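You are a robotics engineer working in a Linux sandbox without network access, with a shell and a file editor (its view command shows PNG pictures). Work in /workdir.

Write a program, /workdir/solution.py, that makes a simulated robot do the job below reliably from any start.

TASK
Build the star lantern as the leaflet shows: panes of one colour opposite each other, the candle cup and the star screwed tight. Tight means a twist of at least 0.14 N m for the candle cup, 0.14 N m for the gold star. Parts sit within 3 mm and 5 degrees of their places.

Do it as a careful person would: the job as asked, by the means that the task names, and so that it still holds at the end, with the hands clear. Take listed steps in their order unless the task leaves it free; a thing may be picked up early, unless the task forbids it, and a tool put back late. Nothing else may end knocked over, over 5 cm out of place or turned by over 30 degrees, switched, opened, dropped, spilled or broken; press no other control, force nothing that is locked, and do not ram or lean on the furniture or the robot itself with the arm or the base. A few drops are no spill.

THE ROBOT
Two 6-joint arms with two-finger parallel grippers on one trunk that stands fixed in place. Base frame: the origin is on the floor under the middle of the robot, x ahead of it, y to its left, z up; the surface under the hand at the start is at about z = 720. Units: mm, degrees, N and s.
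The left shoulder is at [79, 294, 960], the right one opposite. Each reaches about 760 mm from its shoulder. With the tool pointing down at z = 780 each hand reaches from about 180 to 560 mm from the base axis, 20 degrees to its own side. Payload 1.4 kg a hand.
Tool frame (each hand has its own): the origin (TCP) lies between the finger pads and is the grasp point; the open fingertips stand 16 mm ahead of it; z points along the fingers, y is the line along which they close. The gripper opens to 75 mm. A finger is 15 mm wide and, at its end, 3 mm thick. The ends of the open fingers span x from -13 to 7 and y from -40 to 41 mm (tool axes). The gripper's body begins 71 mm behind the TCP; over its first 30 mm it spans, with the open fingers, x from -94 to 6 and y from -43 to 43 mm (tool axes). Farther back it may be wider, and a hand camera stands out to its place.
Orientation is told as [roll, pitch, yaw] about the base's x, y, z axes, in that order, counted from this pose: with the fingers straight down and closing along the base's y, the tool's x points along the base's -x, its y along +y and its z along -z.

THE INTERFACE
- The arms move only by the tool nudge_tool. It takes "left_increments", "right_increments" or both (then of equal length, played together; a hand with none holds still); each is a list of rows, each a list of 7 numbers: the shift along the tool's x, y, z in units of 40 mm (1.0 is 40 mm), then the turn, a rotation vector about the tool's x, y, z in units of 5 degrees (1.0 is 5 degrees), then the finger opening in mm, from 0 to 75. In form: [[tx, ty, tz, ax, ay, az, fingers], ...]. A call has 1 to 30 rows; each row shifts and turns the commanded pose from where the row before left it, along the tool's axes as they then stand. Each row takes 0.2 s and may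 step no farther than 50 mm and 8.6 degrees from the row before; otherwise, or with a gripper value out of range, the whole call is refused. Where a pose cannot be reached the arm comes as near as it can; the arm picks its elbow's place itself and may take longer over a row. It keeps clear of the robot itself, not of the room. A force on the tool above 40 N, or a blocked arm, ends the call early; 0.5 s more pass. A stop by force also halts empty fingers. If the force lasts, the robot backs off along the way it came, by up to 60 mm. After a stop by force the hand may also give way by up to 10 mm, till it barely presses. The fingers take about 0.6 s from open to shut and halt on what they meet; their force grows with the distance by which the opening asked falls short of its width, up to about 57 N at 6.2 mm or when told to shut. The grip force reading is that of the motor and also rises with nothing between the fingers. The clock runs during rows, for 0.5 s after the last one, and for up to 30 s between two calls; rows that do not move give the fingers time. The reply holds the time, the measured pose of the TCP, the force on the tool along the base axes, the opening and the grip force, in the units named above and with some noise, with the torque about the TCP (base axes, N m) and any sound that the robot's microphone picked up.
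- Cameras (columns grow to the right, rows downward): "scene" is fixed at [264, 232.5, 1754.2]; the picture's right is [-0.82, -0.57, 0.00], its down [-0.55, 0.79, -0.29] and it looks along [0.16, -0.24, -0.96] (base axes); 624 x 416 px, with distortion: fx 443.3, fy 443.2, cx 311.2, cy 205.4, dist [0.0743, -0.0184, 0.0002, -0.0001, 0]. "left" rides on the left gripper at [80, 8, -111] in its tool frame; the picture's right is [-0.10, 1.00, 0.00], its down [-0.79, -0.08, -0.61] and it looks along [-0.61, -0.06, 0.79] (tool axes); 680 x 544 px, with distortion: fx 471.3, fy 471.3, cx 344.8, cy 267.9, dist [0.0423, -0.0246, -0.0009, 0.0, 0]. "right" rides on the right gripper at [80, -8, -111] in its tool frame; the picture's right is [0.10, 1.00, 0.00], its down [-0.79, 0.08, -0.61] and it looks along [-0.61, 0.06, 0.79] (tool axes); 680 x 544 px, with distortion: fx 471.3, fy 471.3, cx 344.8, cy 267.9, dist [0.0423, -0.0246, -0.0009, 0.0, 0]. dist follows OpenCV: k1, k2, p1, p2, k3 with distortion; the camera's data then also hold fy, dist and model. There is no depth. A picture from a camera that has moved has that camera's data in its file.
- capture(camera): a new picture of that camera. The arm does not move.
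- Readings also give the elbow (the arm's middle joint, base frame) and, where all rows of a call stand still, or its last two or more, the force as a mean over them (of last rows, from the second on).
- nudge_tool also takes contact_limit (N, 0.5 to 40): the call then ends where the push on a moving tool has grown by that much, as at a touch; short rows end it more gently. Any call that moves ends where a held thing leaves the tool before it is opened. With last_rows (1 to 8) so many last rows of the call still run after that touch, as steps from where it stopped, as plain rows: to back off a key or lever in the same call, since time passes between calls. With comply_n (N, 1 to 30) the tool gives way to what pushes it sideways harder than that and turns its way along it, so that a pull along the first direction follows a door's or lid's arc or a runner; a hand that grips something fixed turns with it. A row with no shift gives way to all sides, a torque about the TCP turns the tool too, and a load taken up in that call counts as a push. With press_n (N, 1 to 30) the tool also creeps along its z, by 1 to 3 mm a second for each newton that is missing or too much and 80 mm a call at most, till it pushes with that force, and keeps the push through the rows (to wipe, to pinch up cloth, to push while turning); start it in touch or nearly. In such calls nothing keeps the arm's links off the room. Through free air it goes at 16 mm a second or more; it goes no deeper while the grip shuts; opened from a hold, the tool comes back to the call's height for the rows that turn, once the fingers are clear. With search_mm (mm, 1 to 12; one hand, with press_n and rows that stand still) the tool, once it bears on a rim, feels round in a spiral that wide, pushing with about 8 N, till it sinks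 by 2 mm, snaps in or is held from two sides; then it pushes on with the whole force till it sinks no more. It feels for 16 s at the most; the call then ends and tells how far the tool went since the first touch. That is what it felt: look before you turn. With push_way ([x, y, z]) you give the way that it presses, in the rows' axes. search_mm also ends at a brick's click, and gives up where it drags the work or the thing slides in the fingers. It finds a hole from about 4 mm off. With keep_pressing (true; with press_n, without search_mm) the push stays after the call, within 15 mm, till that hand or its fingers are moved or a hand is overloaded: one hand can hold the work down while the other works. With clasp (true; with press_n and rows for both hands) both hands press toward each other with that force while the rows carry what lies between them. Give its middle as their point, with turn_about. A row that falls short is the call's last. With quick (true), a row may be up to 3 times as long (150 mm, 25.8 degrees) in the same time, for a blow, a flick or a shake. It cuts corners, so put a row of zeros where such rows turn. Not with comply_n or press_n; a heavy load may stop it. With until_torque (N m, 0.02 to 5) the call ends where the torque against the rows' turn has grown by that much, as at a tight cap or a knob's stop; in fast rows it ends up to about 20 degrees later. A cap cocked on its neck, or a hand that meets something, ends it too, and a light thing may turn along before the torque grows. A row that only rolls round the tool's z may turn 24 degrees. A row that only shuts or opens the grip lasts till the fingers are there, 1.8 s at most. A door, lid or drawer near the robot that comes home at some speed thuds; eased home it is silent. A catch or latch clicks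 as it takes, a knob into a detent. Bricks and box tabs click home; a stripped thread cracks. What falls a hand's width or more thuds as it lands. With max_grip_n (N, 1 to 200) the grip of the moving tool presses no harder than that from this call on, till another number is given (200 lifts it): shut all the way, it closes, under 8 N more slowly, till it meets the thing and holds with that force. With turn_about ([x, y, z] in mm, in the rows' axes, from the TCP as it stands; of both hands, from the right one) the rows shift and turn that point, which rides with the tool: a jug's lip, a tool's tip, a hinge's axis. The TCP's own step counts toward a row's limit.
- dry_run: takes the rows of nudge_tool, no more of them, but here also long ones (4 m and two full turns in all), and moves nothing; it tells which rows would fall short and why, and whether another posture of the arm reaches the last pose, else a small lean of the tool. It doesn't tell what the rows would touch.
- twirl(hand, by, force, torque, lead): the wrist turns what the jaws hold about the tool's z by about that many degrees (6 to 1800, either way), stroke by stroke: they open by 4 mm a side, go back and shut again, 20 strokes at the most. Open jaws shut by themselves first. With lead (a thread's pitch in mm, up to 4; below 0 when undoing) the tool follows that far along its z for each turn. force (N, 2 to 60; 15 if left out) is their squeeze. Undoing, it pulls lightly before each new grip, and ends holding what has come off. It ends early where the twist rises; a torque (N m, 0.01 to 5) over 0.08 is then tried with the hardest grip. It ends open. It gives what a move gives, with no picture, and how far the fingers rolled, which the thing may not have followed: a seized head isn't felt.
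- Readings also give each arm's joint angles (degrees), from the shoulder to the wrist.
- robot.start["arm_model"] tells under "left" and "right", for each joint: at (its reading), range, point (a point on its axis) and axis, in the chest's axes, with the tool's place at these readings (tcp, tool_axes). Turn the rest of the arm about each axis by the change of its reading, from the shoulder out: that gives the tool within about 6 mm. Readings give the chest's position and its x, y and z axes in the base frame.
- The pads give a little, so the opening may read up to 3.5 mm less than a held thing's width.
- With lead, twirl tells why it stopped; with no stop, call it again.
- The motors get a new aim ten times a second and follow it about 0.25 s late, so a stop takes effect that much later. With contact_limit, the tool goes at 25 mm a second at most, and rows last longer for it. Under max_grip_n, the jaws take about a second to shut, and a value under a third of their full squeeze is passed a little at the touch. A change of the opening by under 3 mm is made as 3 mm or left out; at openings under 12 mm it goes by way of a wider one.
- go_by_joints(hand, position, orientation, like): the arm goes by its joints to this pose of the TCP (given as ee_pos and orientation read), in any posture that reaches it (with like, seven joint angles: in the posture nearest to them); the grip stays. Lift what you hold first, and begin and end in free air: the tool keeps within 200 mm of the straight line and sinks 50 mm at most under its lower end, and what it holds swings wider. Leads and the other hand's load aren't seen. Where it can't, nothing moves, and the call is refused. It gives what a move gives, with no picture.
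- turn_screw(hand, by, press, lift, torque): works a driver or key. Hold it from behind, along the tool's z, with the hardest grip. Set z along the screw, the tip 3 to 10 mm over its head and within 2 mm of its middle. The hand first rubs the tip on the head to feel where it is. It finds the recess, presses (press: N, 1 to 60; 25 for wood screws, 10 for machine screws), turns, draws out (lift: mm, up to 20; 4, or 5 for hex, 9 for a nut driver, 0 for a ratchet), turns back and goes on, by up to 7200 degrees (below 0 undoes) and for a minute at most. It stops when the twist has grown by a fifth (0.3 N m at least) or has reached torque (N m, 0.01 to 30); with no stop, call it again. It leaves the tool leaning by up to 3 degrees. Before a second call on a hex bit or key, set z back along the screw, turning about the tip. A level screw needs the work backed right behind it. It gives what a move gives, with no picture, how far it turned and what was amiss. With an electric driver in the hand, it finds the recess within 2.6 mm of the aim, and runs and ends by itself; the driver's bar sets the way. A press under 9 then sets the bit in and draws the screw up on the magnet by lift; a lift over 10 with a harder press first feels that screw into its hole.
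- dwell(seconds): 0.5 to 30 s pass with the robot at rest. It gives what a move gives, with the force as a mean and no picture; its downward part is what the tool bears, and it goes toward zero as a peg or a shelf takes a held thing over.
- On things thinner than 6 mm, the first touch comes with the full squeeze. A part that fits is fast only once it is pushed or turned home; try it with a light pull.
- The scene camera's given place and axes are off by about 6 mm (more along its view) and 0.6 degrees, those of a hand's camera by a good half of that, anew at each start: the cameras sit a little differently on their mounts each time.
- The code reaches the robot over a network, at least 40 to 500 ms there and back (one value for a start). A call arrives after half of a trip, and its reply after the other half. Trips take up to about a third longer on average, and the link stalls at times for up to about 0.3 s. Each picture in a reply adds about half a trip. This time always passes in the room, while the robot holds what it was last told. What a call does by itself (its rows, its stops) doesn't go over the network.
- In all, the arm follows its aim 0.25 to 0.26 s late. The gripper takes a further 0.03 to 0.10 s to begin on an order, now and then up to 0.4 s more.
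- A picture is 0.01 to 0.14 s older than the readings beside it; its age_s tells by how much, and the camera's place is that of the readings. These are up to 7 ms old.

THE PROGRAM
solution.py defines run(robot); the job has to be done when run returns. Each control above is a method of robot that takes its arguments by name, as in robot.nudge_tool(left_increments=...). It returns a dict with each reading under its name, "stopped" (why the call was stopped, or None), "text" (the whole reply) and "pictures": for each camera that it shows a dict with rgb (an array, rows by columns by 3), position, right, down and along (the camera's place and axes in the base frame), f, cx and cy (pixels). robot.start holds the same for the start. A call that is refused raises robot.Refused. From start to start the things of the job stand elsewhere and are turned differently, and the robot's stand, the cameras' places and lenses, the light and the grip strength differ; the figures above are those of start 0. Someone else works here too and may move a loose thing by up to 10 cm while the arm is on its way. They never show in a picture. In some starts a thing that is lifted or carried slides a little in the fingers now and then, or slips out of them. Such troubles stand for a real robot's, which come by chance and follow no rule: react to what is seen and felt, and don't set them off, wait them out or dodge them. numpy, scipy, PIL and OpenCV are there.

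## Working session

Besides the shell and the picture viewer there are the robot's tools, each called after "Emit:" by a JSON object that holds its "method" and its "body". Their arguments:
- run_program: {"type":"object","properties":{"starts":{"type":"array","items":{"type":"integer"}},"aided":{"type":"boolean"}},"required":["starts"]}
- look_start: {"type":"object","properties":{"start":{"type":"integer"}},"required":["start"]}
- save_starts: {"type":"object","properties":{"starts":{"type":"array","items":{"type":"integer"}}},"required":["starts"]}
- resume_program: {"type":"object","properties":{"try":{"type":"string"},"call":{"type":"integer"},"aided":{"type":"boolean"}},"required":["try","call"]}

Start 0 reads:
time: 0.0
left_ee_pos: [348.4, 187.9, 946.9]
left_orientation: [-0.2, -0.2, -0.5]
left_wrist_force: [-0.3, 0.2, -0.3]
left_wrist_torque: [0.02, -0.04, 0.01]
left_gripper_width: 75.1
left_grip_force: 0.1
left_joint angles: [18.7, 17.3, 0.0, 92.0, 70.4, 89.9, 18.2]
left_elbow: [153.8, 268.0, 1211.9]
right_ee_pos: [341.1, -504.8, 949.5]
right_orientation: [-0.5, -0.8, -0.9]
right_wrist_force: [0.9, -1.0, 1.1]
right_wrist_torque: [0.0, -0.04, -0.03]
right_gripper_width: 75.1
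right_grip_force: 0.0
right_joint angles: [-32.2, 24.3, 0.0, 81.8, 72.9, 90.0, -31.4]
right_elbow: [169.0, -369.1, 1201.1]
chest position: [-0.1, -0.0, 960.2]
chest axes: [[1.0, -0.0002, 0.0], [0.0002, 1.0, 0.0], [0.0, 0.0, 1.0]]
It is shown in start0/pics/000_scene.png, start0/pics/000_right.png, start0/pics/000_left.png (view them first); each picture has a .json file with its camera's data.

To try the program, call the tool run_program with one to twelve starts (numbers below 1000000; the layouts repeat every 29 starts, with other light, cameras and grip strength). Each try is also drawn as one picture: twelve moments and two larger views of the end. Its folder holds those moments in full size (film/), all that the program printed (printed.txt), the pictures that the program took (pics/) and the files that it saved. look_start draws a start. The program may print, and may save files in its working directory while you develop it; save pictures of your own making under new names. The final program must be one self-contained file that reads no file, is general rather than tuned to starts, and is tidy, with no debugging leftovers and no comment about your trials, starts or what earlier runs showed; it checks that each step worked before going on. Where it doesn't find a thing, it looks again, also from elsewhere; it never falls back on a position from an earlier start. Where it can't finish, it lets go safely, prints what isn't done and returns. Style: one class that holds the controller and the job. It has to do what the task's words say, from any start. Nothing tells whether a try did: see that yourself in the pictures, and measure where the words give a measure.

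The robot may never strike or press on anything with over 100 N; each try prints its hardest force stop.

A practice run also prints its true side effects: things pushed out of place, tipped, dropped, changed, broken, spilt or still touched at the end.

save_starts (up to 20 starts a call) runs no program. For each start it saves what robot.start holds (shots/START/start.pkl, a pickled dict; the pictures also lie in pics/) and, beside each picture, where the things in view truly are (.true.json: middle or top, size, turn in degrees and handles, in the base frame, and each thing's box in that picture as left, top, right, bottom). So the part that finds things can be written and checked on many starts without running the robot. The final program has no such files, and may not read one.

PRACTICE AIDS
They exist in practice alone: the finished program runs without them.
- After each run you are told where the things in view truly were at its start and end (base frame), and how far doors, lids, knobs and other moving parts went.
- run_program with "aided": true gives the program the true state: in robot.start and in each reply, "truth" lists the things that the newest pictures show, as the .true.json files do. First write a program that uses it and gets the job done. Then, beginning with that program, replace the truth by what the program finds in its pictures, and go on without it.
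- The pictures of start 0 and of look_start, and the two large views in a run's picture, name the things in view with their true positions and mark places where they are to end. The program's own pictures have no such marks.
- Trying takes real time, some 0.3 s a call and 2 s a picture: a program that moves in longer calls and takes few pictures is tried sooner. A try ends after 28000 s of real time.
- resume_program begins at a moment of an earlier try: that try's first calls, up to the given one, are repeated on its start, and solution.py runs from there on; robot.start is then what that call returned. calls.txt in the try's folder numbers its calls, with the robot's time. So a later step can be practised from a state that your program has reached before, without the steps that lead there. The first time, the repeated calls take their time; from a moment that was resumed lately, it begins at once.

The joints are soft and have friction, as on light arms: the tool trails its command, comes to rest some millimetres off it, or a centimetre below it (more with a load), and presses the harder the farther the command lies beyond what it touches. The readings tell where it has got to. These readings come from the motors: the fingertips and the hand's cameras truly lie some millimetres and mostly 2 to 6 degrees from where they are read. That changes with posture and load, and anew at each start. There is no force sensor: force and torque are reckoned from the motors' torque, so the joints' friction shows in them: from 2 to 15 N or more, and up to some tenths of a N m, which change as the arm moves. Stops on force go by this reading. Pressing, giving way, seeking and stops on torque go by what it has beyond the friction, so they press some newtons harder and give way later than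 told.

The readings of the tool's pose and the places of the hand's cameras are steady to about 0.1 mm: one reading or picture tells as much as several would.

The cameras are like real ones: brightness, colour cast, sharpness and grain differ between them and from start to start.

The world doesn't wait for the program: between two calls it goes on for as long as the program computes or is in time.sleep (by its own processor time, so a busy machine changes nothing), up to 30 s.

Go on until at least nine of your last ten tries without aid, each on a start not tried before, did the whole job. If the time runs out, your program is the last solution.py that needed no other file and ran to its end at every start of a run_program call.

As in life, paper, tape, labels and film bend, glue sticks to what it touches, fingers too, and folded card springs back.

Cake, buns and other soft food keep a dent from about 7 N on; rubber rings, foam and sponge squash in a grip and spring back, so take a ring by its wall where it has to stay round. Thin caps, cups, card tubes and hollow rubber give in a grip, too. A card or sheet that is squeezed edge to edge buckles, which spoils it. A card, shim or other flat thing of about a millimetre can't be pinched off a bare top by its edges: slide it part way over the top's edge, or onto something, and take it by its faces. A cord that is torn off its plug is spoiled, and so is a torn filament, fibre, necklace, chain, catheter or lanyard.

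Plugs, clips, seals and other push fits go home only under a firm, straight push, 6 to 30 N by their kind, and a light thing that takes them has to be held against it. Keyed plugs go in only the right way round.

```bash
cd /workdir; ls -laR . | head -50; nproc; free -g; python3 -c "import numpy, scipy, cv2, PIL; print(numpy.__version__, scipy.__version__, cv2.__version__, PIL.__version__)"; python3 --version; pip list 2>/dev/null
```

```text
.:
total 16
drwxr-xr-x  4 agent agent 4096 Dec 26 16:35 .
drwxr-xr-x 22 root  root  4096 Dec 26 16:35 ..
drwxr-xr-x  2 agent agent 4096 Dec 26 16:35 pics
drwxr-xr-x  3 agent agent 4096 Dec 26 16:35 start0

./pics:
total 8
drwxr-xr-x 2 agent agent 4096 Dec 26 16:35 .
drwxr-xr-x 4 agent agent 4096 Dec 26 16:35 ..

./start0:
total 12
drwxr-xr-x 3 agent agent 4096 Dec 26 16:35 .
drwxr-xr-x 4 agent agent 4096 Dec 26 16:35 ..
drwxr-xr-x 2 agent agent 4096 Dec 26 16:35 pics

./start0/pics:
total 1292
drwxr-xr-x 2 agent agent   4096 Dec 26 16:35 .
drwxr-xr-x 3 agent agent   4096 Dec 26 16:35 ..
-rw-r--r-- 1 agent agent    272 Jan  1  1970 000_left.json
-rw-r--r-- 1 agent agent 478826 Jan  1  1970 000_left.png
-rw-r--r-- 1 agent agent    272 Jan  1  1970 000_right.json
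-rw-r--r-- 1 agent agent 398244 Jan  1  1970 000_right.png
-rw-r--r-- 1 agent agent    275 Jan  1  1970 000_scene.json
-rw-r--r-- 1 agent agent 418215 Jan  1  1970 000_scene.png
2
               total        used        free      shared  buff/cache   available
Mem:               3           0           3           0           0           3
Swap:              0           0           0
2.3.5 1.16.1 4.12.0 12.3.0
Python 3.13.15
```

View /workdir/start0/pics/000_scene.png

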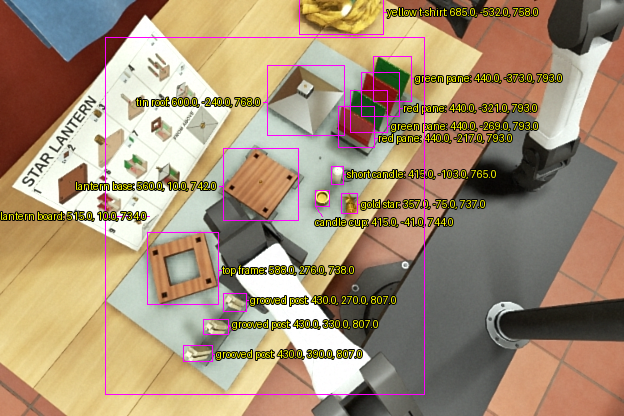

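View /workdir/start0/pics/000_right.png

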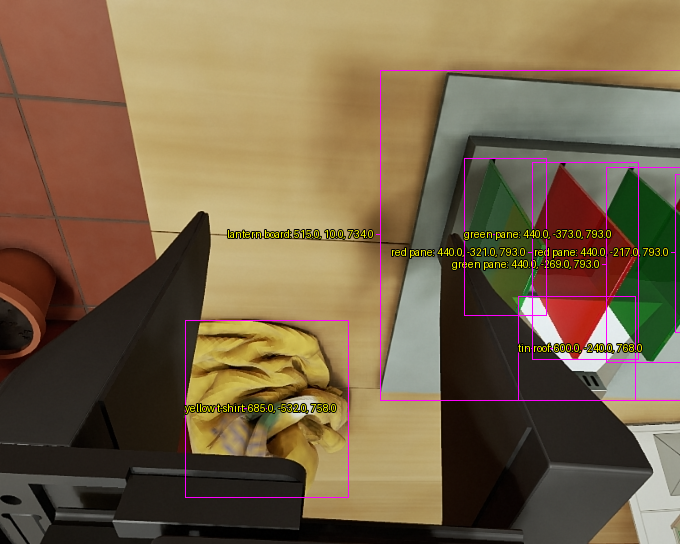

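View /workdir/start0/pics/000_left.png

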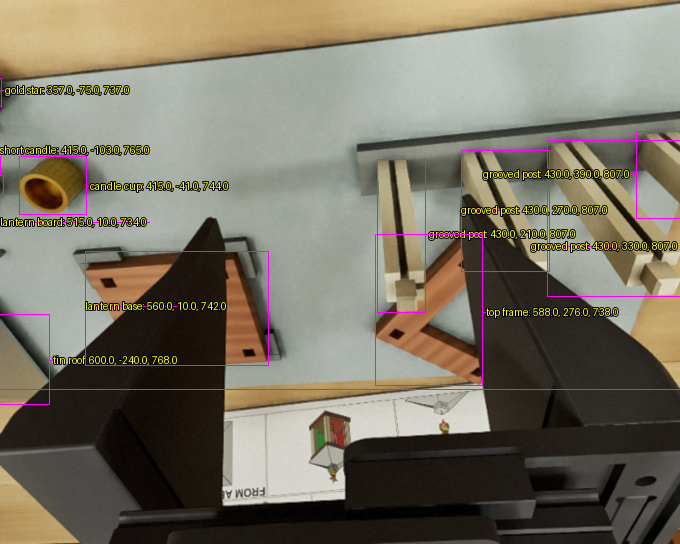

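Emit:
{"method": "save_starts", "body": {"starts": [0,1,2,3,4,5,6,7,8,9,10,11,12,13,14,15,16,17,18,19]}}

```text
shots/0: start.pkl, pics/000_scene.true.json, pics/000_right.true.json, pics/000_left.true.json
shots/1: start.pkl, pics/000_scene.true.json, pics/000_right.true.json, pics/000_left.true.json
shots/2: start.pkl, pics/000_scene.true.json, pics/000_right.true.json, pics/000_left.true.json
shots/3: start.pkl, pics/000_scene.true.json, pics/000_right.true.json, pics/000_left.true.json
shots/4: start.pkl, pics/000_scene.true.json, pics/000_right.true.json, pics/000_left.true.json
shots/5: start.pkl, pics/000_scene.true.json, pics/000_right.true.json, pics/000_left.true.json
shots/6: start.pkl, pics/000_scene.true.json, pics/000_right.true.json, pics/000_left.true.json
shots/7: start.pkl, pics/000_scene.true.json, pics/000_right.true.json, pics/000_left.true.json
shots/8: start.pkl, pics/000_scene.true.json, pics/000_right.true.json, pics/000_left.true.json
shots/9: start.pkl, pics/000_scene.true.json, pics/000_right.true.json, pics/000_left.true.json
shots/10: start.pkl, pics/000_scene.true.json, pics/000_right.true.json, pics/000_left.true.json
shots/11: start.pkl, pics/000_scene.true.json, pics/000_right.true.json, pics/000_left.true.json
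shots/12: start.pkl, pics/000_scene.true.json, pics/000_right.true.json, pics/000_left.true.json
shots/13: start.pkl, pics/000_scene.true.json, pics/000_right.true.json, pics/000_left.true.json
shots/14: start.pkl, pics/000_scene.true.json, pics/000_right.true.json, pics/000_left.true.json
shots/15: start.pkl, pics/000_scene.true.json, pics/000_right.true.json, pics/000_left.true.json
shots/16: start.pkl, pics/000_scene.true.json, pics/000_right.true.json, pics/000_left.true.json
shots/17: start.pkl, pics/000_scene.true.json, pics/000_right.true.json, pics/000_left.true.json
shots/18: start.pkl, pics/000_scene.true.json, pics/000_right.true.json, pics/000_left.true.json
shots/19: start.pkl, pics/000_scene.true.json, pics/000_right.true.json, pics/000_left.true.json
```

```bash
cd /workdir; cat start0/pics/*.json; ls -R shots | head -40
```

```text
{"position": [267.5, 196.2, 1057.0], "right": [0.1052, 0.9944, -0.0026], "down": [0.785, -0.0814, 0.6141], "along": [0.6105, -0.0666, -0.7892], "f": 471.3, "cx": 344.8, "cy": 267.9, "fy": 471.3, "dist": [0.0423, -0.0246, -0.0009, 0.0, 0], "model": "radial", "age_s": 0.02}{"position": [258.6, -510.7, 1058.4], "right": [-0.0829, 0.9965, -0.01], "down": [0.7807, 0.0712, 0.6208], "along": [0.6193, 0.0437, -0.7839], "f": 471.3, "cx": 344.8, "cy": 267.9, "fy": 471.3, "dist": [0.0423, -0.0246, -0.0009, 0.0, 0], "model": "radial", "age_s": 0.036}{"position": [264.0, 232.5, 1754.2], "right": [-0.821, -0.5709, 0.0], "down": [-0.5468, 0.7864, -0.2875], "along": [0.1641, -0.2361, -0.9578], "f": 443.3, "cx": 311.2, "cy": 205.4, "fy": 443.2, "dist": [0.0743, -0.0184, 0.0002, -0.0001, 0], "model": "radial", "age_s": 0.023}shots:
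0
1
10
11
12
13
14
15
16
17
18
19
2
3
4
5
6
7
8
9

shots/0:
pics
start.pkl

shots/0/pics:
000_left.json
000_left.png
000_left.true.json
000_right.json
000_right.png
000_right.true.json
000_scene.json
000_scene.png
000_scene.true.json

shots/1:
pics
start.pkl
```

Emit:
{"method": "save_starts", "body": {"starts": [20,21,22,23,24,25,26,27,28]}}

```text
shots/20: start.pkl, pics/000_scene.true.json, pics/000_right.true.json, pics/000_left.true.json
shots/21: start.pkl, pics/000_scene.true.json, pics/000_right.true.json, pics/000_left.true.json
shots/22: start.pkl, pics/000_scene.true.json, pics/000_right.true.json, pics/000_left.true.json
shots/23: start.pkl, pics/000_scene.true.json, pics/000_right.true.json, pics/000_left.true.json
shots/24: start.pkl, pics/000_scene.true.json, pics/000_right.true.json, pics/000_left.true.json
shots/25: start.pkl, pics/000_scene.true.json, pics/000_right.true.json, pics/000_left.true.json
shots/26: start.pkl, pics/000_scene.true.json, pics/000_right.true.json, pics/000_left.true.json
shots/27: start.pkl, pics/000_scene.true.json, pics/000_right.true.json, pics/000_left.true.json
shots/28: start.pkl, pics/000_scene.true.json, pics/000_right.true.json, pics/000_left.true.json
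```

```bash
cd /workdir; cat shots/0/pics/000_scene.true.json; echo; python3 -c "
import pickle
d=pickle.load(open('shots/0/start.pkl','rb'))
for k,v in d.items():
    if k=='pictures':
        for c,p in v.items(): print(c,{a:(b if a!='rgb' else b.shape) for a,b in p.items()})
    else: print(k,':',v)
"
```

```text
{"time_s": 0.0, "things": [{"name": "short candle", "centre": [415.0, -103.0, 765.0], "size": [22.0, 22.0, 72.0], "yaw": -8.0, "tilt": 0, "foot_top_z": [729.0, 801.0], "box": [331, 166, 343, 184]}, {"name": "grooved post", "centre": [430.0, 210.0, 807.0], "size": [20.0, 20.0, 156.0], "yaw": -90.0, "tilt": 0, "foot_top_z": [729.0, 885.0]}, {"name": "grooved post", "centre": [430.0, 270.0, 807.0], "size": [20.0, 20.0, 156.0], "yaw": -90.0, "tilt": 0, "foot_top_z": [729.0, 885.0], "box": [223, 293, 246, 311]}, {"name": "grooved post", "centre": [430.0, 330.0, 807.0], "size": [20.0, 20.0, 156.0], "yaw": -90.0, "tilt": 0, "foot_top_z": [729.0, 885.0], "box": [203, 319, 228, 334]}, {"name": "grooved post", "centre": [430.0, 390.0, 807.0], "size": [20.0, 20.0, 156.0], "yaw": -90.0, "tilt": 0, "foot_top_z": [729.0, 885.0], "box": [183, 345, 212, 361]}, {"name": "red pane", "centre": [440.0, -217.0, 793.0], "size": [88.0, 3.0, 127.0], "yaw": 0.0, "tilt": 1, "foot_top_z": [729.0, 856.0], "box": [338, 106, 374, 147]}, {"name": "green pane", "centre": [440.0, -269.0, 793.0], "size": [88.0, 3.0, 127.0], "yaw": 0.0, "tilt": 1, "foot_top_z": [729.0, 856.0], "box": [350, 90, 387, 132]}, {"name": "red pane", "centre": [440.0, -321.0, 793.0], "size": [88.0, 3.0, 127.0], "yaw": 0.0, "tilt": 1, "foot_top_z": [729.0, 856.0], "box": [361, 72, 399, 116]}, {"name": "green pane", "centre": [440.0, -373.0, 793.0], "size": [88.0, 3.0, 127.0], "yaw": 0.0, "tilt": 1, "foot_top_z": [729.0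, 856.0], "box": [373, 56, 411, 101]}, {"name": "top frame", "centre": [588.0, 276.0, 738.0], "size": [130.0, 130.0, 18.0], "yaw": -38.0, "tilt": 0, "foot_top_z": [729.0, 747.0], "box": [147, 232, 218, 304]}, {"name": "tin roof", "centre": [600.0, -240.0, 768.0], "size": [144.0, 144.0, 79.0], "yaw": -90.0, "tilt": 0, "foot_top_z": [729.0, 808.0], "box": [267, 65, 344, 135]}, {"name": "candle cup", "centre": [415.0, -41.0, 744.0], "size": [32.0, 32.0, 30.0], "yaw": -148.0, "tilt": 0, "foot_top_z": [729.0, 759.0], "box": [315, 190, 329, 206]}, {"name": "gold star", "centre": [357.0, -75.0, 737.0], "size": [42.0, 26.0, 55.0], "yaw": 36.0, "tilt": 105, "foot_top_z": [714.0, 761.0], "box": [341, 193, 357, 213]}, {"name": "lantern board", "centre": [515.0, 10.0, 734.0], "size": [840.0, 340.0, 29.0], "yaw": -90.0, "tilt": 0, "foot_top_z": [720.0, 749.0], "box": [105, 37, 424, 394]}, {"name": "lantern base", "centre": [560.0, 10.0, 742.0], "size": [130.0, 130.0, 27.0], "yaw": -90.0, "tilt": 0, "foot_top_z": [729.0, 756.0], "box": [223, 148, 298, 220]}, {"name": "yellow t-shirt", "centre": [685.0, -532.0, 758.0], "corners": [[770.0, -557.0, 722.0], [781.0, -471.0, 727.0], [607.0, -486.0, 722.0], [591.0, -604.0, 730.0]], "top_z": 851.0, "own_corners": [[687.0, -605.0, 721.0], [677.0, -544.0, 721.0], [771.0, -477.0, 721.0], [605.0, -586.0, 721.0]], "lies_open": 0.18, "neck": [687.0, -452.0, 732.0], "box": [299, -7, 383, 34]}]}
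stopped : None
text : time: 0.0
left_ee_pos: [348.4, 187.9, 946.9]
left_orientation: [-0.2, -0.2, -0.5]
left_wrist_force: [-0.3, 0.2, -0.3]
left_wrist_torque: [0.02, -0.04, 0.01]
left_gripper_width: 75.1
left_grip_force: 0.1
left_joint angles: [18.7, 17.3, 0.0, 92.0, 70.4, 89.9, 18.2]
left_elbow: [153.8, 268.0, 1211.9]
right_ee_pos: [341.1, -504.8, 949.5]
right_orientation: [-0.5, -0.8, -0.9]
right_wrist_force: [0.9, -1.0, 1.1]
right_wrist_torque: [0.0, -0.04, -0.03]
right_gripper_width: 75.1
right_grip_force: 0.0
right_joint angles: [-32.2, 24.3, 0.0, 81.8, 72.9, 90.0, -31.4]
right_elbow: [169.0, -369.1, 1201.1]
chest position: [-0.1, -0.0, 960.2]
chest axes: [[1.0, -0.0002, 0.0], [0.0002, 1.0, 0.0], [0.0, 0.0, 1.0]]
time : 0.0
left_ee_pos : [348.4, 187.9, 946.9]
left_orientation : [-0.2, -0.2, -0.5]
left_wrist_force : [-0.3, 0.2, -0.3]
left_wrist_torque : [0.02, -0.04, 0.01]
left_gripper_width : 75.1
left_grip_force : 0.1
left_joint angles : [18.7, 17.3, 0.0, 92.0, 70.4, 89.9, 18.2]
left_elbow : [153.8, 268.0, 1211.9]
right_ee_pos : [341.1, -504.8, 949.5]
right_orientation : [-0.5, -0.8, -0.9]
right_wrist_force : [0.9, -1.0, 1.1]
right_wrist_torque : [0.0, -0.04, -0.03]
right_gripper_width : 75.1
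right_grip_force : 0.0
right_joint angles : [-32.2, 24.3, 0.0, 81.8, 72.9, 90.0, -31.4]
right_elbow : [169.0, -369.1, 1201.1]
chest position : [-0.1, -0.0, 960.2]
chest axes : [[1.0, -0.0002, 0.0], [0.0002, 1.0, 0.0], [0.0, 0.0, 1.0]]
scene {'position': array([ 264. ,  232.5, 1754.2]), 'right': array([-0.821 , -0.5709,  0.    ]), 'down': array([-0.5468,  0.7864, -0.2875]), 'along': array([ 0.1641, -0.2361, -0.9578]), 'f': 443.3, 'cx': 311.2, 'cy': 205.4, 'fy': 443.2, 'dist': array([ 0.0743, -0.0184,  0.0002, -0.0001,  0.    ]), 'model': 'radial', 'age_s': 0.023, 'rgb': (416, 624, 3)}
right {'position': array([ 258.6, -510.7, 1058.4]), 'right': array([-0.0829,  0.9965, -0.01  ]), 'down': array([0.7807, 0.0712, 0.6208]), 'along': array([ 0.6193,  0.0437, -0.7839]), 'f': 471.3, 'cx': 344.8, 'cy': 267.9, 'fy': 471.3, 'dist': array([ 0.0423, -0.0246, -0.0009,  0.    ,  0.    ]), 'model': 'radial', 'age_s': 0.036, 'rgb': (544, 680, 3)}
left {'position': array([ 267.5,  196.2, 1057. ]), 'right': array([ 0.1052,  0.9944, -0.0026]), 'down': array([ 0.785 , -0.0814,  0.6141]), 'along': array([ 0.6105, -0.0666, -0.7892]), 'f': 471.3, 'cx': 344.8, 'cy': 267.9, 'fy': 471.3, 'dist': array([ 0.0423, -0.0246, -0.0009,  0.    ,  0.    ]), 'model': 'radial', 'age_s': 0.02, 'rgb': (544, 680, 3)}
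arm_model : {'left': {'at': [18.67, 17.34, 0.0, 92.01, 70.36, 89.9, 18.18], 'range': [[-148.0, 173.0], [-88.0, 118.0], [0.0, 0.0], [2.0, 175.0], [-88.0, 88.0], [2.0, 178.0], [-118.0, 118.0]], 'point': [[60.0, 300.0, -40.9], [78.9, 293.6, 0.0], [78.9, 293.6, 0.0], [153.5, 268.4, 252.0], [391.3, 188.0, 227.4], [429.1, 175.3, 153.6], [391.8, 187.8, 118.1]], 'axis': [[0.0, 0.0, -1.0], [0.3201, 0.9474, 0.0], [0.0, 0.0, 0.0], [0.3201, 0.9474, 0.0], [0.3201, 0.9474, 0.0], [0.9474, -0.3201, 0.005], [-0.0041, 0.0033, 1.0]], 'slides': [False, False, False, False, False, False, False], 'tcp': [348.4, 187.8, -13.1], 'tool_axes': [[-1.0, 0.0085, -0.0042], [0.0085, 1.0, -0.0032], [0.0041, -0.0033, -1.0]]}, 'right': {'at': [-32.25, 24.33, 0.0, 81.76, 72.95, 90.03, -31.37], 'range': [[-148.0, 173.0], [-88.0, 118.0], [0.0, 0.0], [2.0, 175.0], [-88.0, 88.0], [2.0, 178.0], [-118.0, 118.0]], 'point': [[60.0, -300.0, -40.9], [76.9, -310.7, 0.0], [76.9, -310.7, 0.0], [168.9, -368.7, 240.6], [382.1, -503.2, 230.3], [416.5, -524.9, 157.0], [383.6, -504.2, 121.0]], 'axis': [[0.0, 0.0, 1.0], [0.5336, 0.8458, 0.0], [0.0, 0.0, 0.0], [0.5336, 0.8458, 0.0], [0.5336, 0.8458, 0.0], [-0.8456, 0.5335, -0.0168], [0.0139, -0.0094, -0.9999]], 'slides': [False, False, False, False, False, False, False], 'tcp': [341.4, -504.7, -10.6], 'tool_axes': [[-0.9998, 0.0152, -0.0141], [0.0153, 0.9998, -0.0092], [0.0139, -0.0094, -0.9999]]}}
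```

```bash
cd /workdir; python3 -c "
import json,pickle
for s in range(29):
    d=json.load(open(f'shots/{s}/pics/000_scene.true.json'))
    st=pickle.load(open(f'shots/{s}/start.pkl','rb'))
    print('---',s, st['left_ee_pos'],st['right_ee_pos'],st['chest position'], st['pictures']['scene']['position'])
    o=[]
    for t in d['things']:
        o.append('%s %s y%s t%s'%(t['name'][:13],[int(x) for x in t['centre']],t.get('yaw'),t.get('tilt')))
    print(' | '.join(o))
"
```

```text
--- 0 [348.4, 187.9, 946.9] [341.1, -504.8, 949.5] [-0.1, -0.0, 960.2] [ 264.   232.5 1754.2]
short candle [415, -103, 765] y-8.0 t0 | grooved post [430, 210, 807] y-90.0 t0 | grooved post [430, 270, 807] y-90.0 t0 | grooved post [430, 330, 807] y-90.0 t0 | grooved post [430, 390, 807] y-90.0 t0 | red pane [440, -217, 793] y0.0 t1 | green pane [440, -269, 793] y0.0 t1 | red pane [440, -321, 793] y0.0 t1 | green pane [440, -373, 793] y0.0 t1 | top frame [588, 276, 738] y-38.0 t0 | tin roof [600, -240, 768] y-90.0 t0 | candle cup [415, -41, 744] y-148.0 t0 | gold star [357, -75, 737] y36.0 t105 | lantern board [515, 10, 734] y-90.0 t0 | lantern base [560, 10, 742] y-90.0 t0 | yellow t-shir [685, -532, 758] yNone tNone
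--- 1 [332.9, 511.7, 948.3] [356.5, -165.3, 947.4] [0.1, 0.0, 959.7] [ 301.2   36.4 1924.4]
short candle [411, -105, 765] y36.0 t0 | grooved post [480, 160, 807] y-90.0 t0 | grooved post [480, 220, 807] y-90.0 t0 | grooved post [480, 280, 807] y-90.0 t0 | grooved post [480, 340, 807] y-90.0 t0 | red pane [490, -267, 793] y0.0 t1 | green pane [490, -319, 793] y0.0 t1 | red pane [490, -371, 793] y0.0 t1 | green pane [490, -423, 793] y0.0 t1 | top frame [637, 226, 738] y114.0 t0 | tin roof [664, -382, 768] y120.0 t0 | candle cup [532, 101, 744] y-60.0 t0 | gold star [395, -184, 735] y-26.0 t111 | lantern board [565, -40, 734] y-90.0 t0 | lantern base [610, -40, 742] y-90.0 t0
--- 2 [251.6, 476.4, 989.9] [271.9, -446.6, 968.2] [0.2, 0.0, 959.8] [ 107.1    5.  2175.9]
short candle [460, -70, 765] y-121.0 t0 | grooved post [430, 210, 807] y-90.0 t0 | grooved post [430, 270, 807] y-90.0 t0 | grooved post [430, 330, 807] y-90.0 t0 | grooved post [430, 390, 807] y-90.0 t0 | red pane [440, -217, 793] y0.0 t1 | green pane [440, -269, 793] y0.0 t1 | red pane [440, -321, 793] y0.0 t1 | green pane [440, -373, 793] y0.0 t1 | top frame [593, 271, 738] y-42.0 t0 | tin roof [599, -330, 768] y54.0 t0 | candle cup [463, 58, 744] y-95.0 t0 | gold star [371, -73, 737] y-114.0 t106
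--- 3 [284.3, 565.9, 948.4] [315.6, -106.6, 947.1] [0.1, -0.0, 960.0] [ 292.3 -128.1 1815.1]
short candle [463, -28, 765] y-177.0 t0 | grooved post [430, 260, 807] y-90.0 t0 | grooved post [430, 320, 807] y-90.0 t0 | grooved post [430, 380, 807] y-90.0 t0 | grooved post [430, 440, 807] y-90.0 t0 | red pane [440, -167, 793] y0.0 t1 | green pane [440, -219, 793] y0.0 t1 | red pane [440, -271, 793] y0.0 t1 | green pane [440, -323, 793] y0.0 t1 | top frame [632, 377, 738] y36.0 t0 | tin roof [599, -232, 768] y73.0 t0 | candle cup [521, 159, 744] y13.0 t0 | gold star [453, -82, 737] y46.0 t106 | lantern board [515, 60, 734] y-90.0 t0 | lantern base [560, 60, 742] y-90.0 t0
--- 4 [349.7, 493.9, 948.4] [300.5, -551.7, 950.4] [-0.0, 0.1, 960.0] [ 243.   144.2 1879.3]
short candle [469, -160, 765] y-24.0 t0 | grooved post [480, 110, 807] y-90.0 t0 | grooved post [480, 170, 807] y-90.0 t0 | grooved post [480, 230, 807] y-90.0 t0 | grooved post [480, 290, 807] y-90.0 t0 | red pane [490, -317, 793] y0.0 t1 | green pane [490, -369, 793] y0.0 t1 | red pane [490, -421, 793] y0.0 t1 | green pane [490, -473, 793] y0.0 t1 | top frame [660, 198, 738] y90.0 t0 | tin roof [656, -440, 768] y-158.0 t0 | candle cup [570, 49, 744] y-30.0 t0 | gold star [397, -146, 733] y112.0 t89
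--- 5 [333.1, 517.9, 949.6] [356.4, -167.5, 947.2] [-0.0, -0.1, 959.9] [ 321.8   21.6 1890.5]
short candle [493, -106, 765] y-177.0 t0 | grooved post [480, 160, 807] y-90.0 t0 | grooved post [480, 220, 807] y-90.0 t0 | grooved post [480, 280, 807] y-90.0 t0 | grooved post [480, 340, 807] y-90.0 t0 | red pane [490, -267, 793] y0.0 t1 | green pane [490, -319, 793] y0.0 t1 | red pane [490, -371, 793] y0.0 t1 | green pane [490, -423, 793] y0.0 t1 | top frame [673, 262, 738] y-95.0 t0 | tin roof [654, -351, 768] y-38.0 t0 | candle cup [506, 69, 744] y-118.0 t0 | gold star [371, -168, 732] y-89.0 t114 | lantern board [565, -40, 734] y-90.0 t0 | lantern base [610, -40, 742] y-90.0 t0
--- 6 [353.9, 486.8, 947.9] [241.1, -493.8, 999.3] [0.0, -0.0, 959.9] [  91.6   34.7 1882.7]
short candle [408, -186, 765] y-50.0 t0 | grooved post [480, 110, 807] y-90.0 t0 | grooved post [480, 170, 807] y-90.0 t0 | grooved post [480, 230, 807] y-90.0 t0 | grooved post [480, 290, 807] y-90.0 t0 | red pane [490, -317, 793] y0.0 t1 | green pane [490, -369, 793] y0.0 t1 | red pane [490, -421, 793] y0.0 t1 | green pane [490, -473, 793] y0.0 t1 | top frame [669, 184, 738] y-31.0 t0 | tin roof [684, -429, 768] y67.0 t0 | candle cup [562, 26, 744] y-1.0 t0 | gold star [488, -190, 737] y-169.0 t106
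--- 7 [346.7, 496.1, 948.2] [246.2, -482.5, 995.2] [0.0, 0.1, 960.1] [  -5.8  171.2 2146.9]
short candle [490, -172, 765] y-18.0 t0 | grooved post [480, 160, 807] y-90.0 t0 | grooved post [480, 220, 807] y-90.0 t0 | grooved post [480, 280, 807] y-90.0 t0 | grooved post [480, 340, 807] y-90.0 t0 | red pane [490, -267, 793] y0.0 t1 | green pane [490, -319, 793] y0.0 t1 | red pane [490, -371, 793] y0.0 t1 | green pane [490, -423, 793] y0.0 t1 | top frame [635, 190, 738] y-90.0 t0 | tin roof [650, -290, 768] y-90.0 t0 | candle cup [501, -101, 744] y135.0 t0 | gold star [379, -237, 729] y164.0 t101
--- 8 [271.8, 452.2, 967.3] [313.4, -538.9, 949.0] [0.1, -0.0, 960.0] [  44.  -228.  2159.7]
short candle [405, -103, 765] y-151.0 t0 | grooved post [480, 160, 807] y-90.0 t0 | grooved post [480, 220, 807] y-90.0 t0 | grooved post [480, 280, 807] y-90.0 t0 | grooved post [480, 340, 807] y-90.0 t0 | red pane [490, -267, 793] y0.0 t1 | green pane [490, -319, 793] y0.0 t1 | red pane [490, -371, 793] y0.0 t1 | green pane [490, -423, 793] y0.0 t1 | top frame [635, 190, 738] y-90.0 t0 | tin roof [658, -341, 768] y-119.0 t0 | candle cup [497, -3, 744] y37.0 t0 | gold star [390, -168, 733] y157.0 t91
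--- 9 [302.9, 138.9, 1015.8] [313.3, -109.9, 947.9] [0.3, -0.0, 960.0] [ 287.7 -682.4 1424.6]
short candle [480, -104, 765] y78.0 t0 | grooved post [380, 210, 807] y-90.0 t0 | grooved post [380, 270, 807] y-90.0 t0 | grooved post [380, 330, 807] y-90.0 t0 | grooved post [380, 390, 807] y-90.0 t0 | red pane [390, -217, 793] y0.0 t1 | green pane [390, -269, 793] y0.0 t1 | red pane [390, -321, 793] y0.0 t1 | green pane [390, -373, 793] y0.0 t1 | top frame [553, 329, 738] y103.0 t0 | tin roof [533, -259, 768] y-169.0 t0 | candle cup [390, -8, 744] y-122.0 t0 | gold star [412, -107, 737] y85.0 t106 | lantern board [465, 10, 734] y-90.0 t0 | lantern base [510, 10, 742] y-90.0 t0
--- 10 [349.8, 490.9, 949.9] [297.2, -553.4, 949.4] [-0.0, -0.1, 959.9] [ 241.7   98.6 1881.7]
short candle [478, -187, 765] y-147.0 t0 | grooved post [530, 110, 807] y-90.0 t0 | grooved post [530, 170, 807] y-90.0 t0 | grooved post [530, 230, 807] y-90.0 t0 | grooved post [530, 290, 807] y-90.0 t0 | red pane [540, -317, 793] y0.0 t1 | green pane [540, -369, 793] y0.0 t1 | red pane [540, -421, 793] y0.0 t1 | green pane [540, -473, 793] y0.0 t1 | top frame [743, 214, 738] y-180.0 t0 | tin roof [703, -415, 768] y28.0 t0 | candle cup [516, -136, 744] y131.0 t0 | gold star [552, -196, 737] y-171.0 t106
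--- 11 [356.2, 482.5, 948.3] [290.0, -561.4, 949.4] [0.1, 0.0, 960.1] [ 268.3   43.9 1906.6]
short candle [409, -188, 765] y-41.0 t0 | grooved post [480, 110, 807] y-90.0 t0 | grooved post [480, 170, 807] y-90.0 t0 | grooved post [480, 230, 807] y-90.0 t0 | grooved post [480, 290, 807] y-90.0 t0 | red pane [490, -317, 793] y0.0 t1 | green pane [490, -369, 793] y0.0 t1 | red pane [490, -421, 793] y0.0 t1 | green pane [490, -473, 793] y0.0 t1 | top frame [646, 130, 738] y61.0 t0 | tin roof [706, -425, 768] y176.0 t0 | candle cup [517, 15, 744] y95.0 t0 | gold star [532, -202, 737] y-69.0 t106
--- 12 [270.9, 448.6, 977.0] [358.9, -165.4, 947.7] [0.1, -0.0, 960.1] [ 346.5  -41.1 1847.6]
short candle [485, -139, 765] y82.0 t0 | grooved post [480, 160, 807] y-90.0 t0 | grooved post [480, 220, 807] y-90.0 t0 | grooved post [480, 280, 807] y-90.0 t0 | grooved post [480, 340, 807] y-90.0 t0 | red pane [490, -267, 793] y0.0 t1 | green pane [490, -319, 793] y0.0 t1 | red pane [490, -371, 793] y0.0 t1 | green pane [490, -423, 793] y0.0 t1 | top frame [655, 191, 738] y-113.0 t0 | tin roof [640, -362, 768] y169.0 t0 | candle cup [479, 14, 744] y-47.0 t0 | gold star [388, -163, 732] y164.0 t93 | lantern board [565, -40, 734] y-90.0 t0 | lantern base [610, -40, 742] y-90.0 t0
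--- 13 [335.4, 511.2, 950.7] [255.6, -469.9, 998.3] [0.0, 0.1, 959.9] [ 335.2 -278.8 1849.9]
short candle [407, -161, 765] y-167.0 t0 | grooved post [480, 160, 807] y-90.0 t0 | grooved post [480, 220, 807] y-90.0 t0 | grooved post [480, 280, 807] y-90.0 t0 | grooved post [480, 340, 807] y-90.0 t0 | red pane [490, -267, 793] y0.0 t1 | green pane [490, -319, 793] y0.0 t1 | red pane [490, -371, 793] y0.0 t1 | green pane [490, -423, 793] y0.0 t1 | top frame [641, 222, 738] y7.0 t0 | tin roof [656, -315, 768] y-54.0 t0 | candle cup [495, -13, 744] y12.0 t0 | gold star [401, -101, 733] y117.0 t89
--- 14 [321.5, 526.0, 948.5] [358.0, -162.2, 947.1] [-0.0, 0.1, 959.8] [ 100.1   91.  2238.4]
short candle [333, -178, 756] y40.0 t0 | grooved post [430, 210, 807] y-90.0 t0 | grooved post [430, 270, 807] y-90.0 t0 | grooved post [430, 330, 807] y-90.0 t0 | grooved post [430, 390, 807] y-90.0 t0 | red pane [440, -217, 793] y0.0 t1 | green pane [440, -269, 793] y0.0 t1 | red pane [440, -321, 793] y0.0 t1 | green pane [440, -373, 793] y0.0 t1 | top frame [640, 253, 738] y-1.0 t0 | tin roof [601, -315, 768] y31.0 t0 | candle cup [522, 142, 744] y-107.0 t0 | gold star [511, -130, 737] y-16.0 t106 | lantern board [515, 10, 734] y-90.0 t0 | lantern base [560, 10, 742] y-90.0 t0
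--- 15 [270.3, 458.6, 986.0] [362.4, -210.0, 946.8] [0.1, -0.0, 960.0] [ 336.6 -129.1 1850.8]
short candle [458, -132, 765] y2.0 t0 | grooved post [480, 160, 807] y-90.0 t0 | grooved post [480, 220, 807] y-90.0 t0 | grooved post [480, 280, 807] y-90.0 t0 | grooved post [480, 340, 807] y-90.0 t0 | red pane [490, -267, 793] y0.0 t1 | green pane [490, -319, 793] y0.0 t1 | red pane [490, -371, 793] y0.0 t1 | green pane [490, -423, 793] y0.0 t1 | top frame [653, 253, 738] y-170.0 t0 | tin roof [650, -340, 768] y-74.0 t0 | candle cup [529, 144, 744] y131.0 t0 | gold star [515, -159, 737] y94.0 t105 | lantern board [565, -40, 734] y-90.0 t0 | lantern base [610, -40, 742] y-90.0 t0
--- 16 [270.4, 449.7, 992.3] [253.4, -472.8, 980.8] [0.3, 0.0, 960.1] [ 202.8 -113.2 1830.6]
short candle [420, -148, 765] y27.0 t0 | grooved post [480, 160, 807] y-90.0 t0 | grooved post [480, 220, 807] y-90.0 t0 | grooved post [480, 280, 807] y-90.0 t0 | grooved post [480, 340, 807] y-90.0 t0 | red pane [490, -267, 793] y0.0 t1 | green pane [490, -319, 793] y0.0 t1 | red pane [490, -371, 793] y0.0 t1 | green pane [490, -423, 793] y0.0 t1 | top frame [645, 175, 738] y87.0 t0 | tin roof [640, -349, 768] y-98.0 t0 | candle cup [467, -45, 744] y-109.0 t0 | gold star [577, -150, 737] y-4.0 t106
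--- 17 [282.0, 433.4, 965.3] [333.8, -209.3, 947.0] [0.1, -0.0, 960.0] [ 205.8  -82.9 2176. ]
short candle [554, -186, 765] y56.0 t0 | grooved post [480, 110, 807] y-90.0 t0 | grooved post [480, 170, 807] y-90.0 t0 | grooved post [480, 230, 807] y-90.0 t0 | grooved post [480, 290, 807] y-90.0 t0 | red pane [490, -317, 793] y0.0 t1 | green pane [490, -369, 793] y0.0 t1 | red pane [490, -421, 793] y0.0 t1 | green pane [490, -473, 793] y0.0 t1 | top frame [646, 184, 738] y85.0 t0 | tin roof [650, -340, 768] y-90.0 t0 | candle cup [510, -118, 744] y-1.0 t0 | gold star [374, -230, 728] y-22.0 t105 | lantern board [565, -90, 734] y-90.0 t0 | lantern base [610, -90, 742] y-90.0 t0
--- 18 [281.3, 435.4, 998.8] [243.8, -486.9, 995.0] [-0.0, -0.1, 960.1] [ 308.6   16.7 1868.2]
short candle [402, -143, 765] y-21.0 t0 | grooved post [480, 110, 807] y-90.0 t0 | grooved post [480, 170, 807] y-90.0 t0 | grooved post [480, 230, 807] y-90.0 t0 | grooved post [480, 290, 807] y-90.0 t0 | red pane [490, -317, 793] y0.0 t1 | green pane [490, -369, 793] y0.0 t1 | red pane [490, -421, 793] y0.0 t1 | green pane [490, -473, 793] y0.0 t1 | top frame [670, 179, 738] y92.0 t0 | tin roof [652, -384, 768] y-173.0 t0 | candle cup [529, 41, 744] y41.0 t0 | gold star [571, -203, 737] y-88.0 t106
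--- 19 [334.4, 520.0, 950.5] [258.8, -468.4, 965.1] [0.0, -0.1, 960.0] [ 236.5  227.  1851.8]
short candle [545, -131, 765] y83.0 t0 | grooved post [480, 160, 807] y-90.0 t0 | grooved post [480, 220, 807] y-90.0 t0 | grooved post [480, 280, 807] y-90.0 t0 | grooved post [480, 340, 807] y-90.0 t0 | red pane [490, -267, 793] y0.0 t1 | green pane [490, -319, 793] y0.0 t1 | red pane [490, -371, 793] y0.0 t1 | green pane [490, -423, 793] y0.0 t1 | top frame [661, 245, 738] y116.0 t0 | tin roof [639, -386, 768] y70.0 t0 | candle cup [568, 121, 744] y-118.0 t0 | gold star [464, -112, 737] y173.0 t105
--- 20 [352.7, 488.1, 948.6] [242.5, -489.6, 969.1] [-0.2, -0.1, 960.0] [ 285.3  768.5 2022.3]
short candle [513, -218, 765] y59.0 t0 | grooved post [480, 110, 807] y-90.0 t0 | grooved post [480, 170, 807] y-90.0 t0 | grooved post [480, 230, 807] y-90.0 t0 | grooved post [480, 290, 807] y-90.0 t0 | red pane [490, -317, 793] y0.0 t1 | green pane [490, -369, 793] y0.0 t1 | red pane [490, -421, 793] y0.0 t1 | green pane [490, -473, 793] y0.0 t1 | top frame [639, 213, 738] y-150.0 t0 | tin roof [698, -418, 768] y-141.0 t0 | candle cup [495, -24, 744] y-177.0 t0 | gold star [468, -162, 737] y-164.0 t106
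--- 21 [346.3, 496.5, 948.9] [348.0, -183.5, 946.9] [0.1, -0.0, 959.9] [ 307.7 -250.6 1869.6]
short candle [384, -261, 756] y89.0 t0 | grooved post [480, 160, 807] y-90.0 t0 | grooved post [480, 220, 807] y-90.0 t0 | grooved post [480, 280, 807] y-90.0 t0 | grooved post [480, 340, 807] y-90.0 t0 | red pane [490, -267, 793] y0.0 t1 | green pane [490, -319, 793] y0.0 t1 | red pane [490, -371, 793] y0.0 t1 | green pane [490, -423, 793] y0.0 t1 | top frame [665, 189, 738] y-164.0 t0 | tin roof [666, -351, 768] y-67.0 t0 | candle cup [479, 55, 744] y28.0 t0 | gold star [559, -168, 737] y-47.0 t106 | lantern board [565, -40, 734] y-90.0 t0 | lantern base [610, -40, 742] y-90.0 t0
--- 22 [270.3, 454.4, 975.7] [349.9, -182.8, 947.5] [-0.0, -0.0, 960.0] [ 270.3  -31.6 1886.1]
short candle [402, -172, 765] y-66.0 t0 | grooved post [480, 160, 807] y-90.0 t0 | grooved post [480, 220, 807] y-90.0 t0 | grooved post [480, 280, 807] y-90.0 t0 | grooved post [480, 340, 807] y-90.0 t0 | red pane [490, -267, 793] y0.0 t1 | green pane [490, -319, 793] y0.0 t1 | red pane [490, -371, 793] y0.0 t1 | green pane [490, -423, 793] y0.0 t1 | top frame [659, 242, 738] y38.0 t0 | tin roof [665, -371, 768] y-116.0 t0 | candle cup [578, 62, 744] y77.0 t0 | gold star [519, -153, 737] y31.0 t106 | lantern board [565, -40, 734] y-90.0 t0 | lantern base [610, -40, 742] y-90.0 t0
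--- 23 [265.4, 457.5, 965.0] [300.0, -141.6, 1019.5] [0.0, -0.1, 960.0] [ 303.8  177.6 1836.4]
short candle [490, -111, 765] y-6.0 t0 | grooved post [480, 160, 807] y-90.0 t0 | grooved post [480, 220, 807] y-90.0 t0 | grooved post [480, 280, 807] y-90.0 t0 | grooved post [480, 340, 807] y-90.0 t0 | red pane [490, -267, 793] y0.0 t1 | green pane [490, -319, 793] y0.0 t1 | red pane [490, -371, 793] y0.0 t1 | green pane [490, -423, 793] y0.0 t1 | top frame [684, 233, 738] y94.0 t0 | tin roof [686, -324, 768] y87.0 t0 | candle cup [586, 62, 744] y92.0 t0 | gold star [424, -136, 737] y48.0 t106 | lantern board [565, -40, 734] y-90.0 t0 | lantern base [610, -40, 742] y-90.0 t0
--- 24 [281.8, 435.2, 974.8] [240.4, -488.9, 994.0] [-0.1, 0.1, 960.0] [ 244.5   87.8 1866.2]
short candle [439, -146, 765] y72.0 t0 | grooved post [480, 110, 807] y-90.0 t0 | grooved post [480, 170, 807] y-90.0 t0 | grooved post [480, 230, 807] y-90.0 t0 | grooved post [480, 290, 807] y-90.0 t0 | red pane [490, -317, 793] y0.0 t1 | green pane [490, -369, 793] y0.0 t1 | red pane [490, -421, 793] y0.0 t1 | green pane [490, -473, 793] y0.0 t1 | top frame [679, 153, 738] y163.0 t0 | tin roof [654, -397, 768] y147.0 t0 | candle cup [470, -71, 744] y-76.0 t0 | gold star [523, -207, 737] y-106.0 t106
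--- 25 [251.7, 478.6, 977.9] [273.7, -446.3, 983.6] [-0.1, 0.1, 960.0] [ 211.2  -41.7 1843.1]
short candle [461, -100, 765] y-13.0 t0 | grooved post [530, 210, 807] y-90.0 t0 | grooved post [530, 270, 807] y-90.0 t0 | grooved post [530, 330, 807] y-90.0 t0 | grooved post [530, 390, 807] y-90.0 t0 | red pane [540, -217, 793] y0.0 t1 | green pane [540, -269, 793] y0.0 t1 | red pane [540, -321, 793] y0.0 t1 | green pane [540, -373, 793] y0.0 t1 | top frame [728, 319, 738] y-101.0 t0 | tin roof [692, -290, 768] y82.0 t0 | candle cup [538, 40, 744] y12.0 t0 | gold star [476, -53, 737] y14.0 t105
--- 26 [368.7, 455.6, 949.2] [308.2, -245.7, 1000.9] [-0.1, 0.2, 960.0] [ -46.7 -167.8 2193.4]
short candle [434, -196, 765] y-1.0 t0 | grooved post [480, 60, 807] y-90.0 t0 | grooved post [480, 120, 807] y-90.0 t0 | grooved post [480, 180, 807] y-90.0 t0 | grooved post [480, 240, 807] y-90.0 t0 | red pane [490, -367, 793] y0.0 t1 | green pane [490, -419, 793] y0.0 t1 | red pane [490, -471, 793] y0.0 t1 | green pane [490, -523, 793] y0.0 t1 | top frame [679, 143, 738] y-108.0 t0 | tin roof [691, -469, 768] y-115.0 t0 | candle cup [493, -7, 744] y78.0 t0 | gold star [380, -278, 729] y-172.0 t102 | lantern board [565, -140, 734] y-90.0 t0 | lantern base [610, -140, 742] y-90.0 t0
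--- 27 [266.6, 461.1, 1015.3] [262.6, -467.9, 998.9] [0.0, 0.0, 960.0] [ 239.8   36.4 1847.7]
short candle [397, -124, 765] y-22.0 t0 | grooved post [480, 160, 807] y-90.0 t0 | grooved post [480, 220, 807] y-90.0 t0 | grooved post [480, 280, 807] y-90.0 t0 | grooved post [480, 340, 807] y-90.0 t0 | red pane [490, -267, 793] y0.0 t1 | green pane [490, -319, 793] y0.0 t1 | red pane [490, -371, 793] y0.0 t1 | green pane [490, -423, 793] y0.0 t1 | top frame [667, 275, 738] y-56.0 t0 | tin roof [641, -362, 768] y-103.0 t0 | candle cup [576, 80, 744] y-113.0 t0 | gold star [447, -128, 737] y-72.0 t106
--- 28 [368.5, 456.6, 950.3] [270.0, -577.8, 948.5] [0.2, 0.1, 960.0] [ 255.1 -216.4 1879.9]
short candle [469, -255, 765] y-163.0 t0 | grooved post [480, 60, 807] y-90.0 t0 | grooved post [480, 120, 807] y-90.0 t0 | grooved post [480, 180, 807] y-90.0 t0 | grooved post [480, 240, 807] y-90.0 t0 | red pane [490, -367, 793] y0.0 t1 | green pane [490, -419, 793] y0.0 t1 | red pane [490, -471, 793] y0.0 t1 | green pane [490, -523, 793] y0.0 t1 | top frame [658, 157, 738] y129.0 t0 | tin roof [629, -447, 768] y-174.0 t0 | candle cup [470, -22, 744] y-75.0 t0 | gold star [530, -280, 756] y-90.0 t0
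```

```bash
cd /workdir; mkdir -p tmp; python3 -c "
from PIL import Image
ims=[Image.open(f'shots/{s}/pics/000_scene.png') for s in range(29)]
print([i.size for i in ims])
for k in range(0,29,9):
    W=Image.new('RGB',(624*3,416*3))
    for j,i in enumerate(ims[k:k+9]): W.paste(i,((j%3)*624,(j//3)*416))
    W.save(f'tmp/scenes{k//9}.png')
"
```

```text
[(624, 416), (624, 416), (624, 416), (624, 416), (624, 416), (624, 416), (624, 416), (624, 416), (624, 416), (624, 416), (624, 416), (624, 416), (624, 416), (624, 416), (624, 416), (624, 416), (624, 416), (624, 416), (624, 416), (624, 416), (624, 416), (624, 416), (624, 416), (624, 416), (624, 416), (624, 416), (624, 416), (624, 416), (624, 416)]
```

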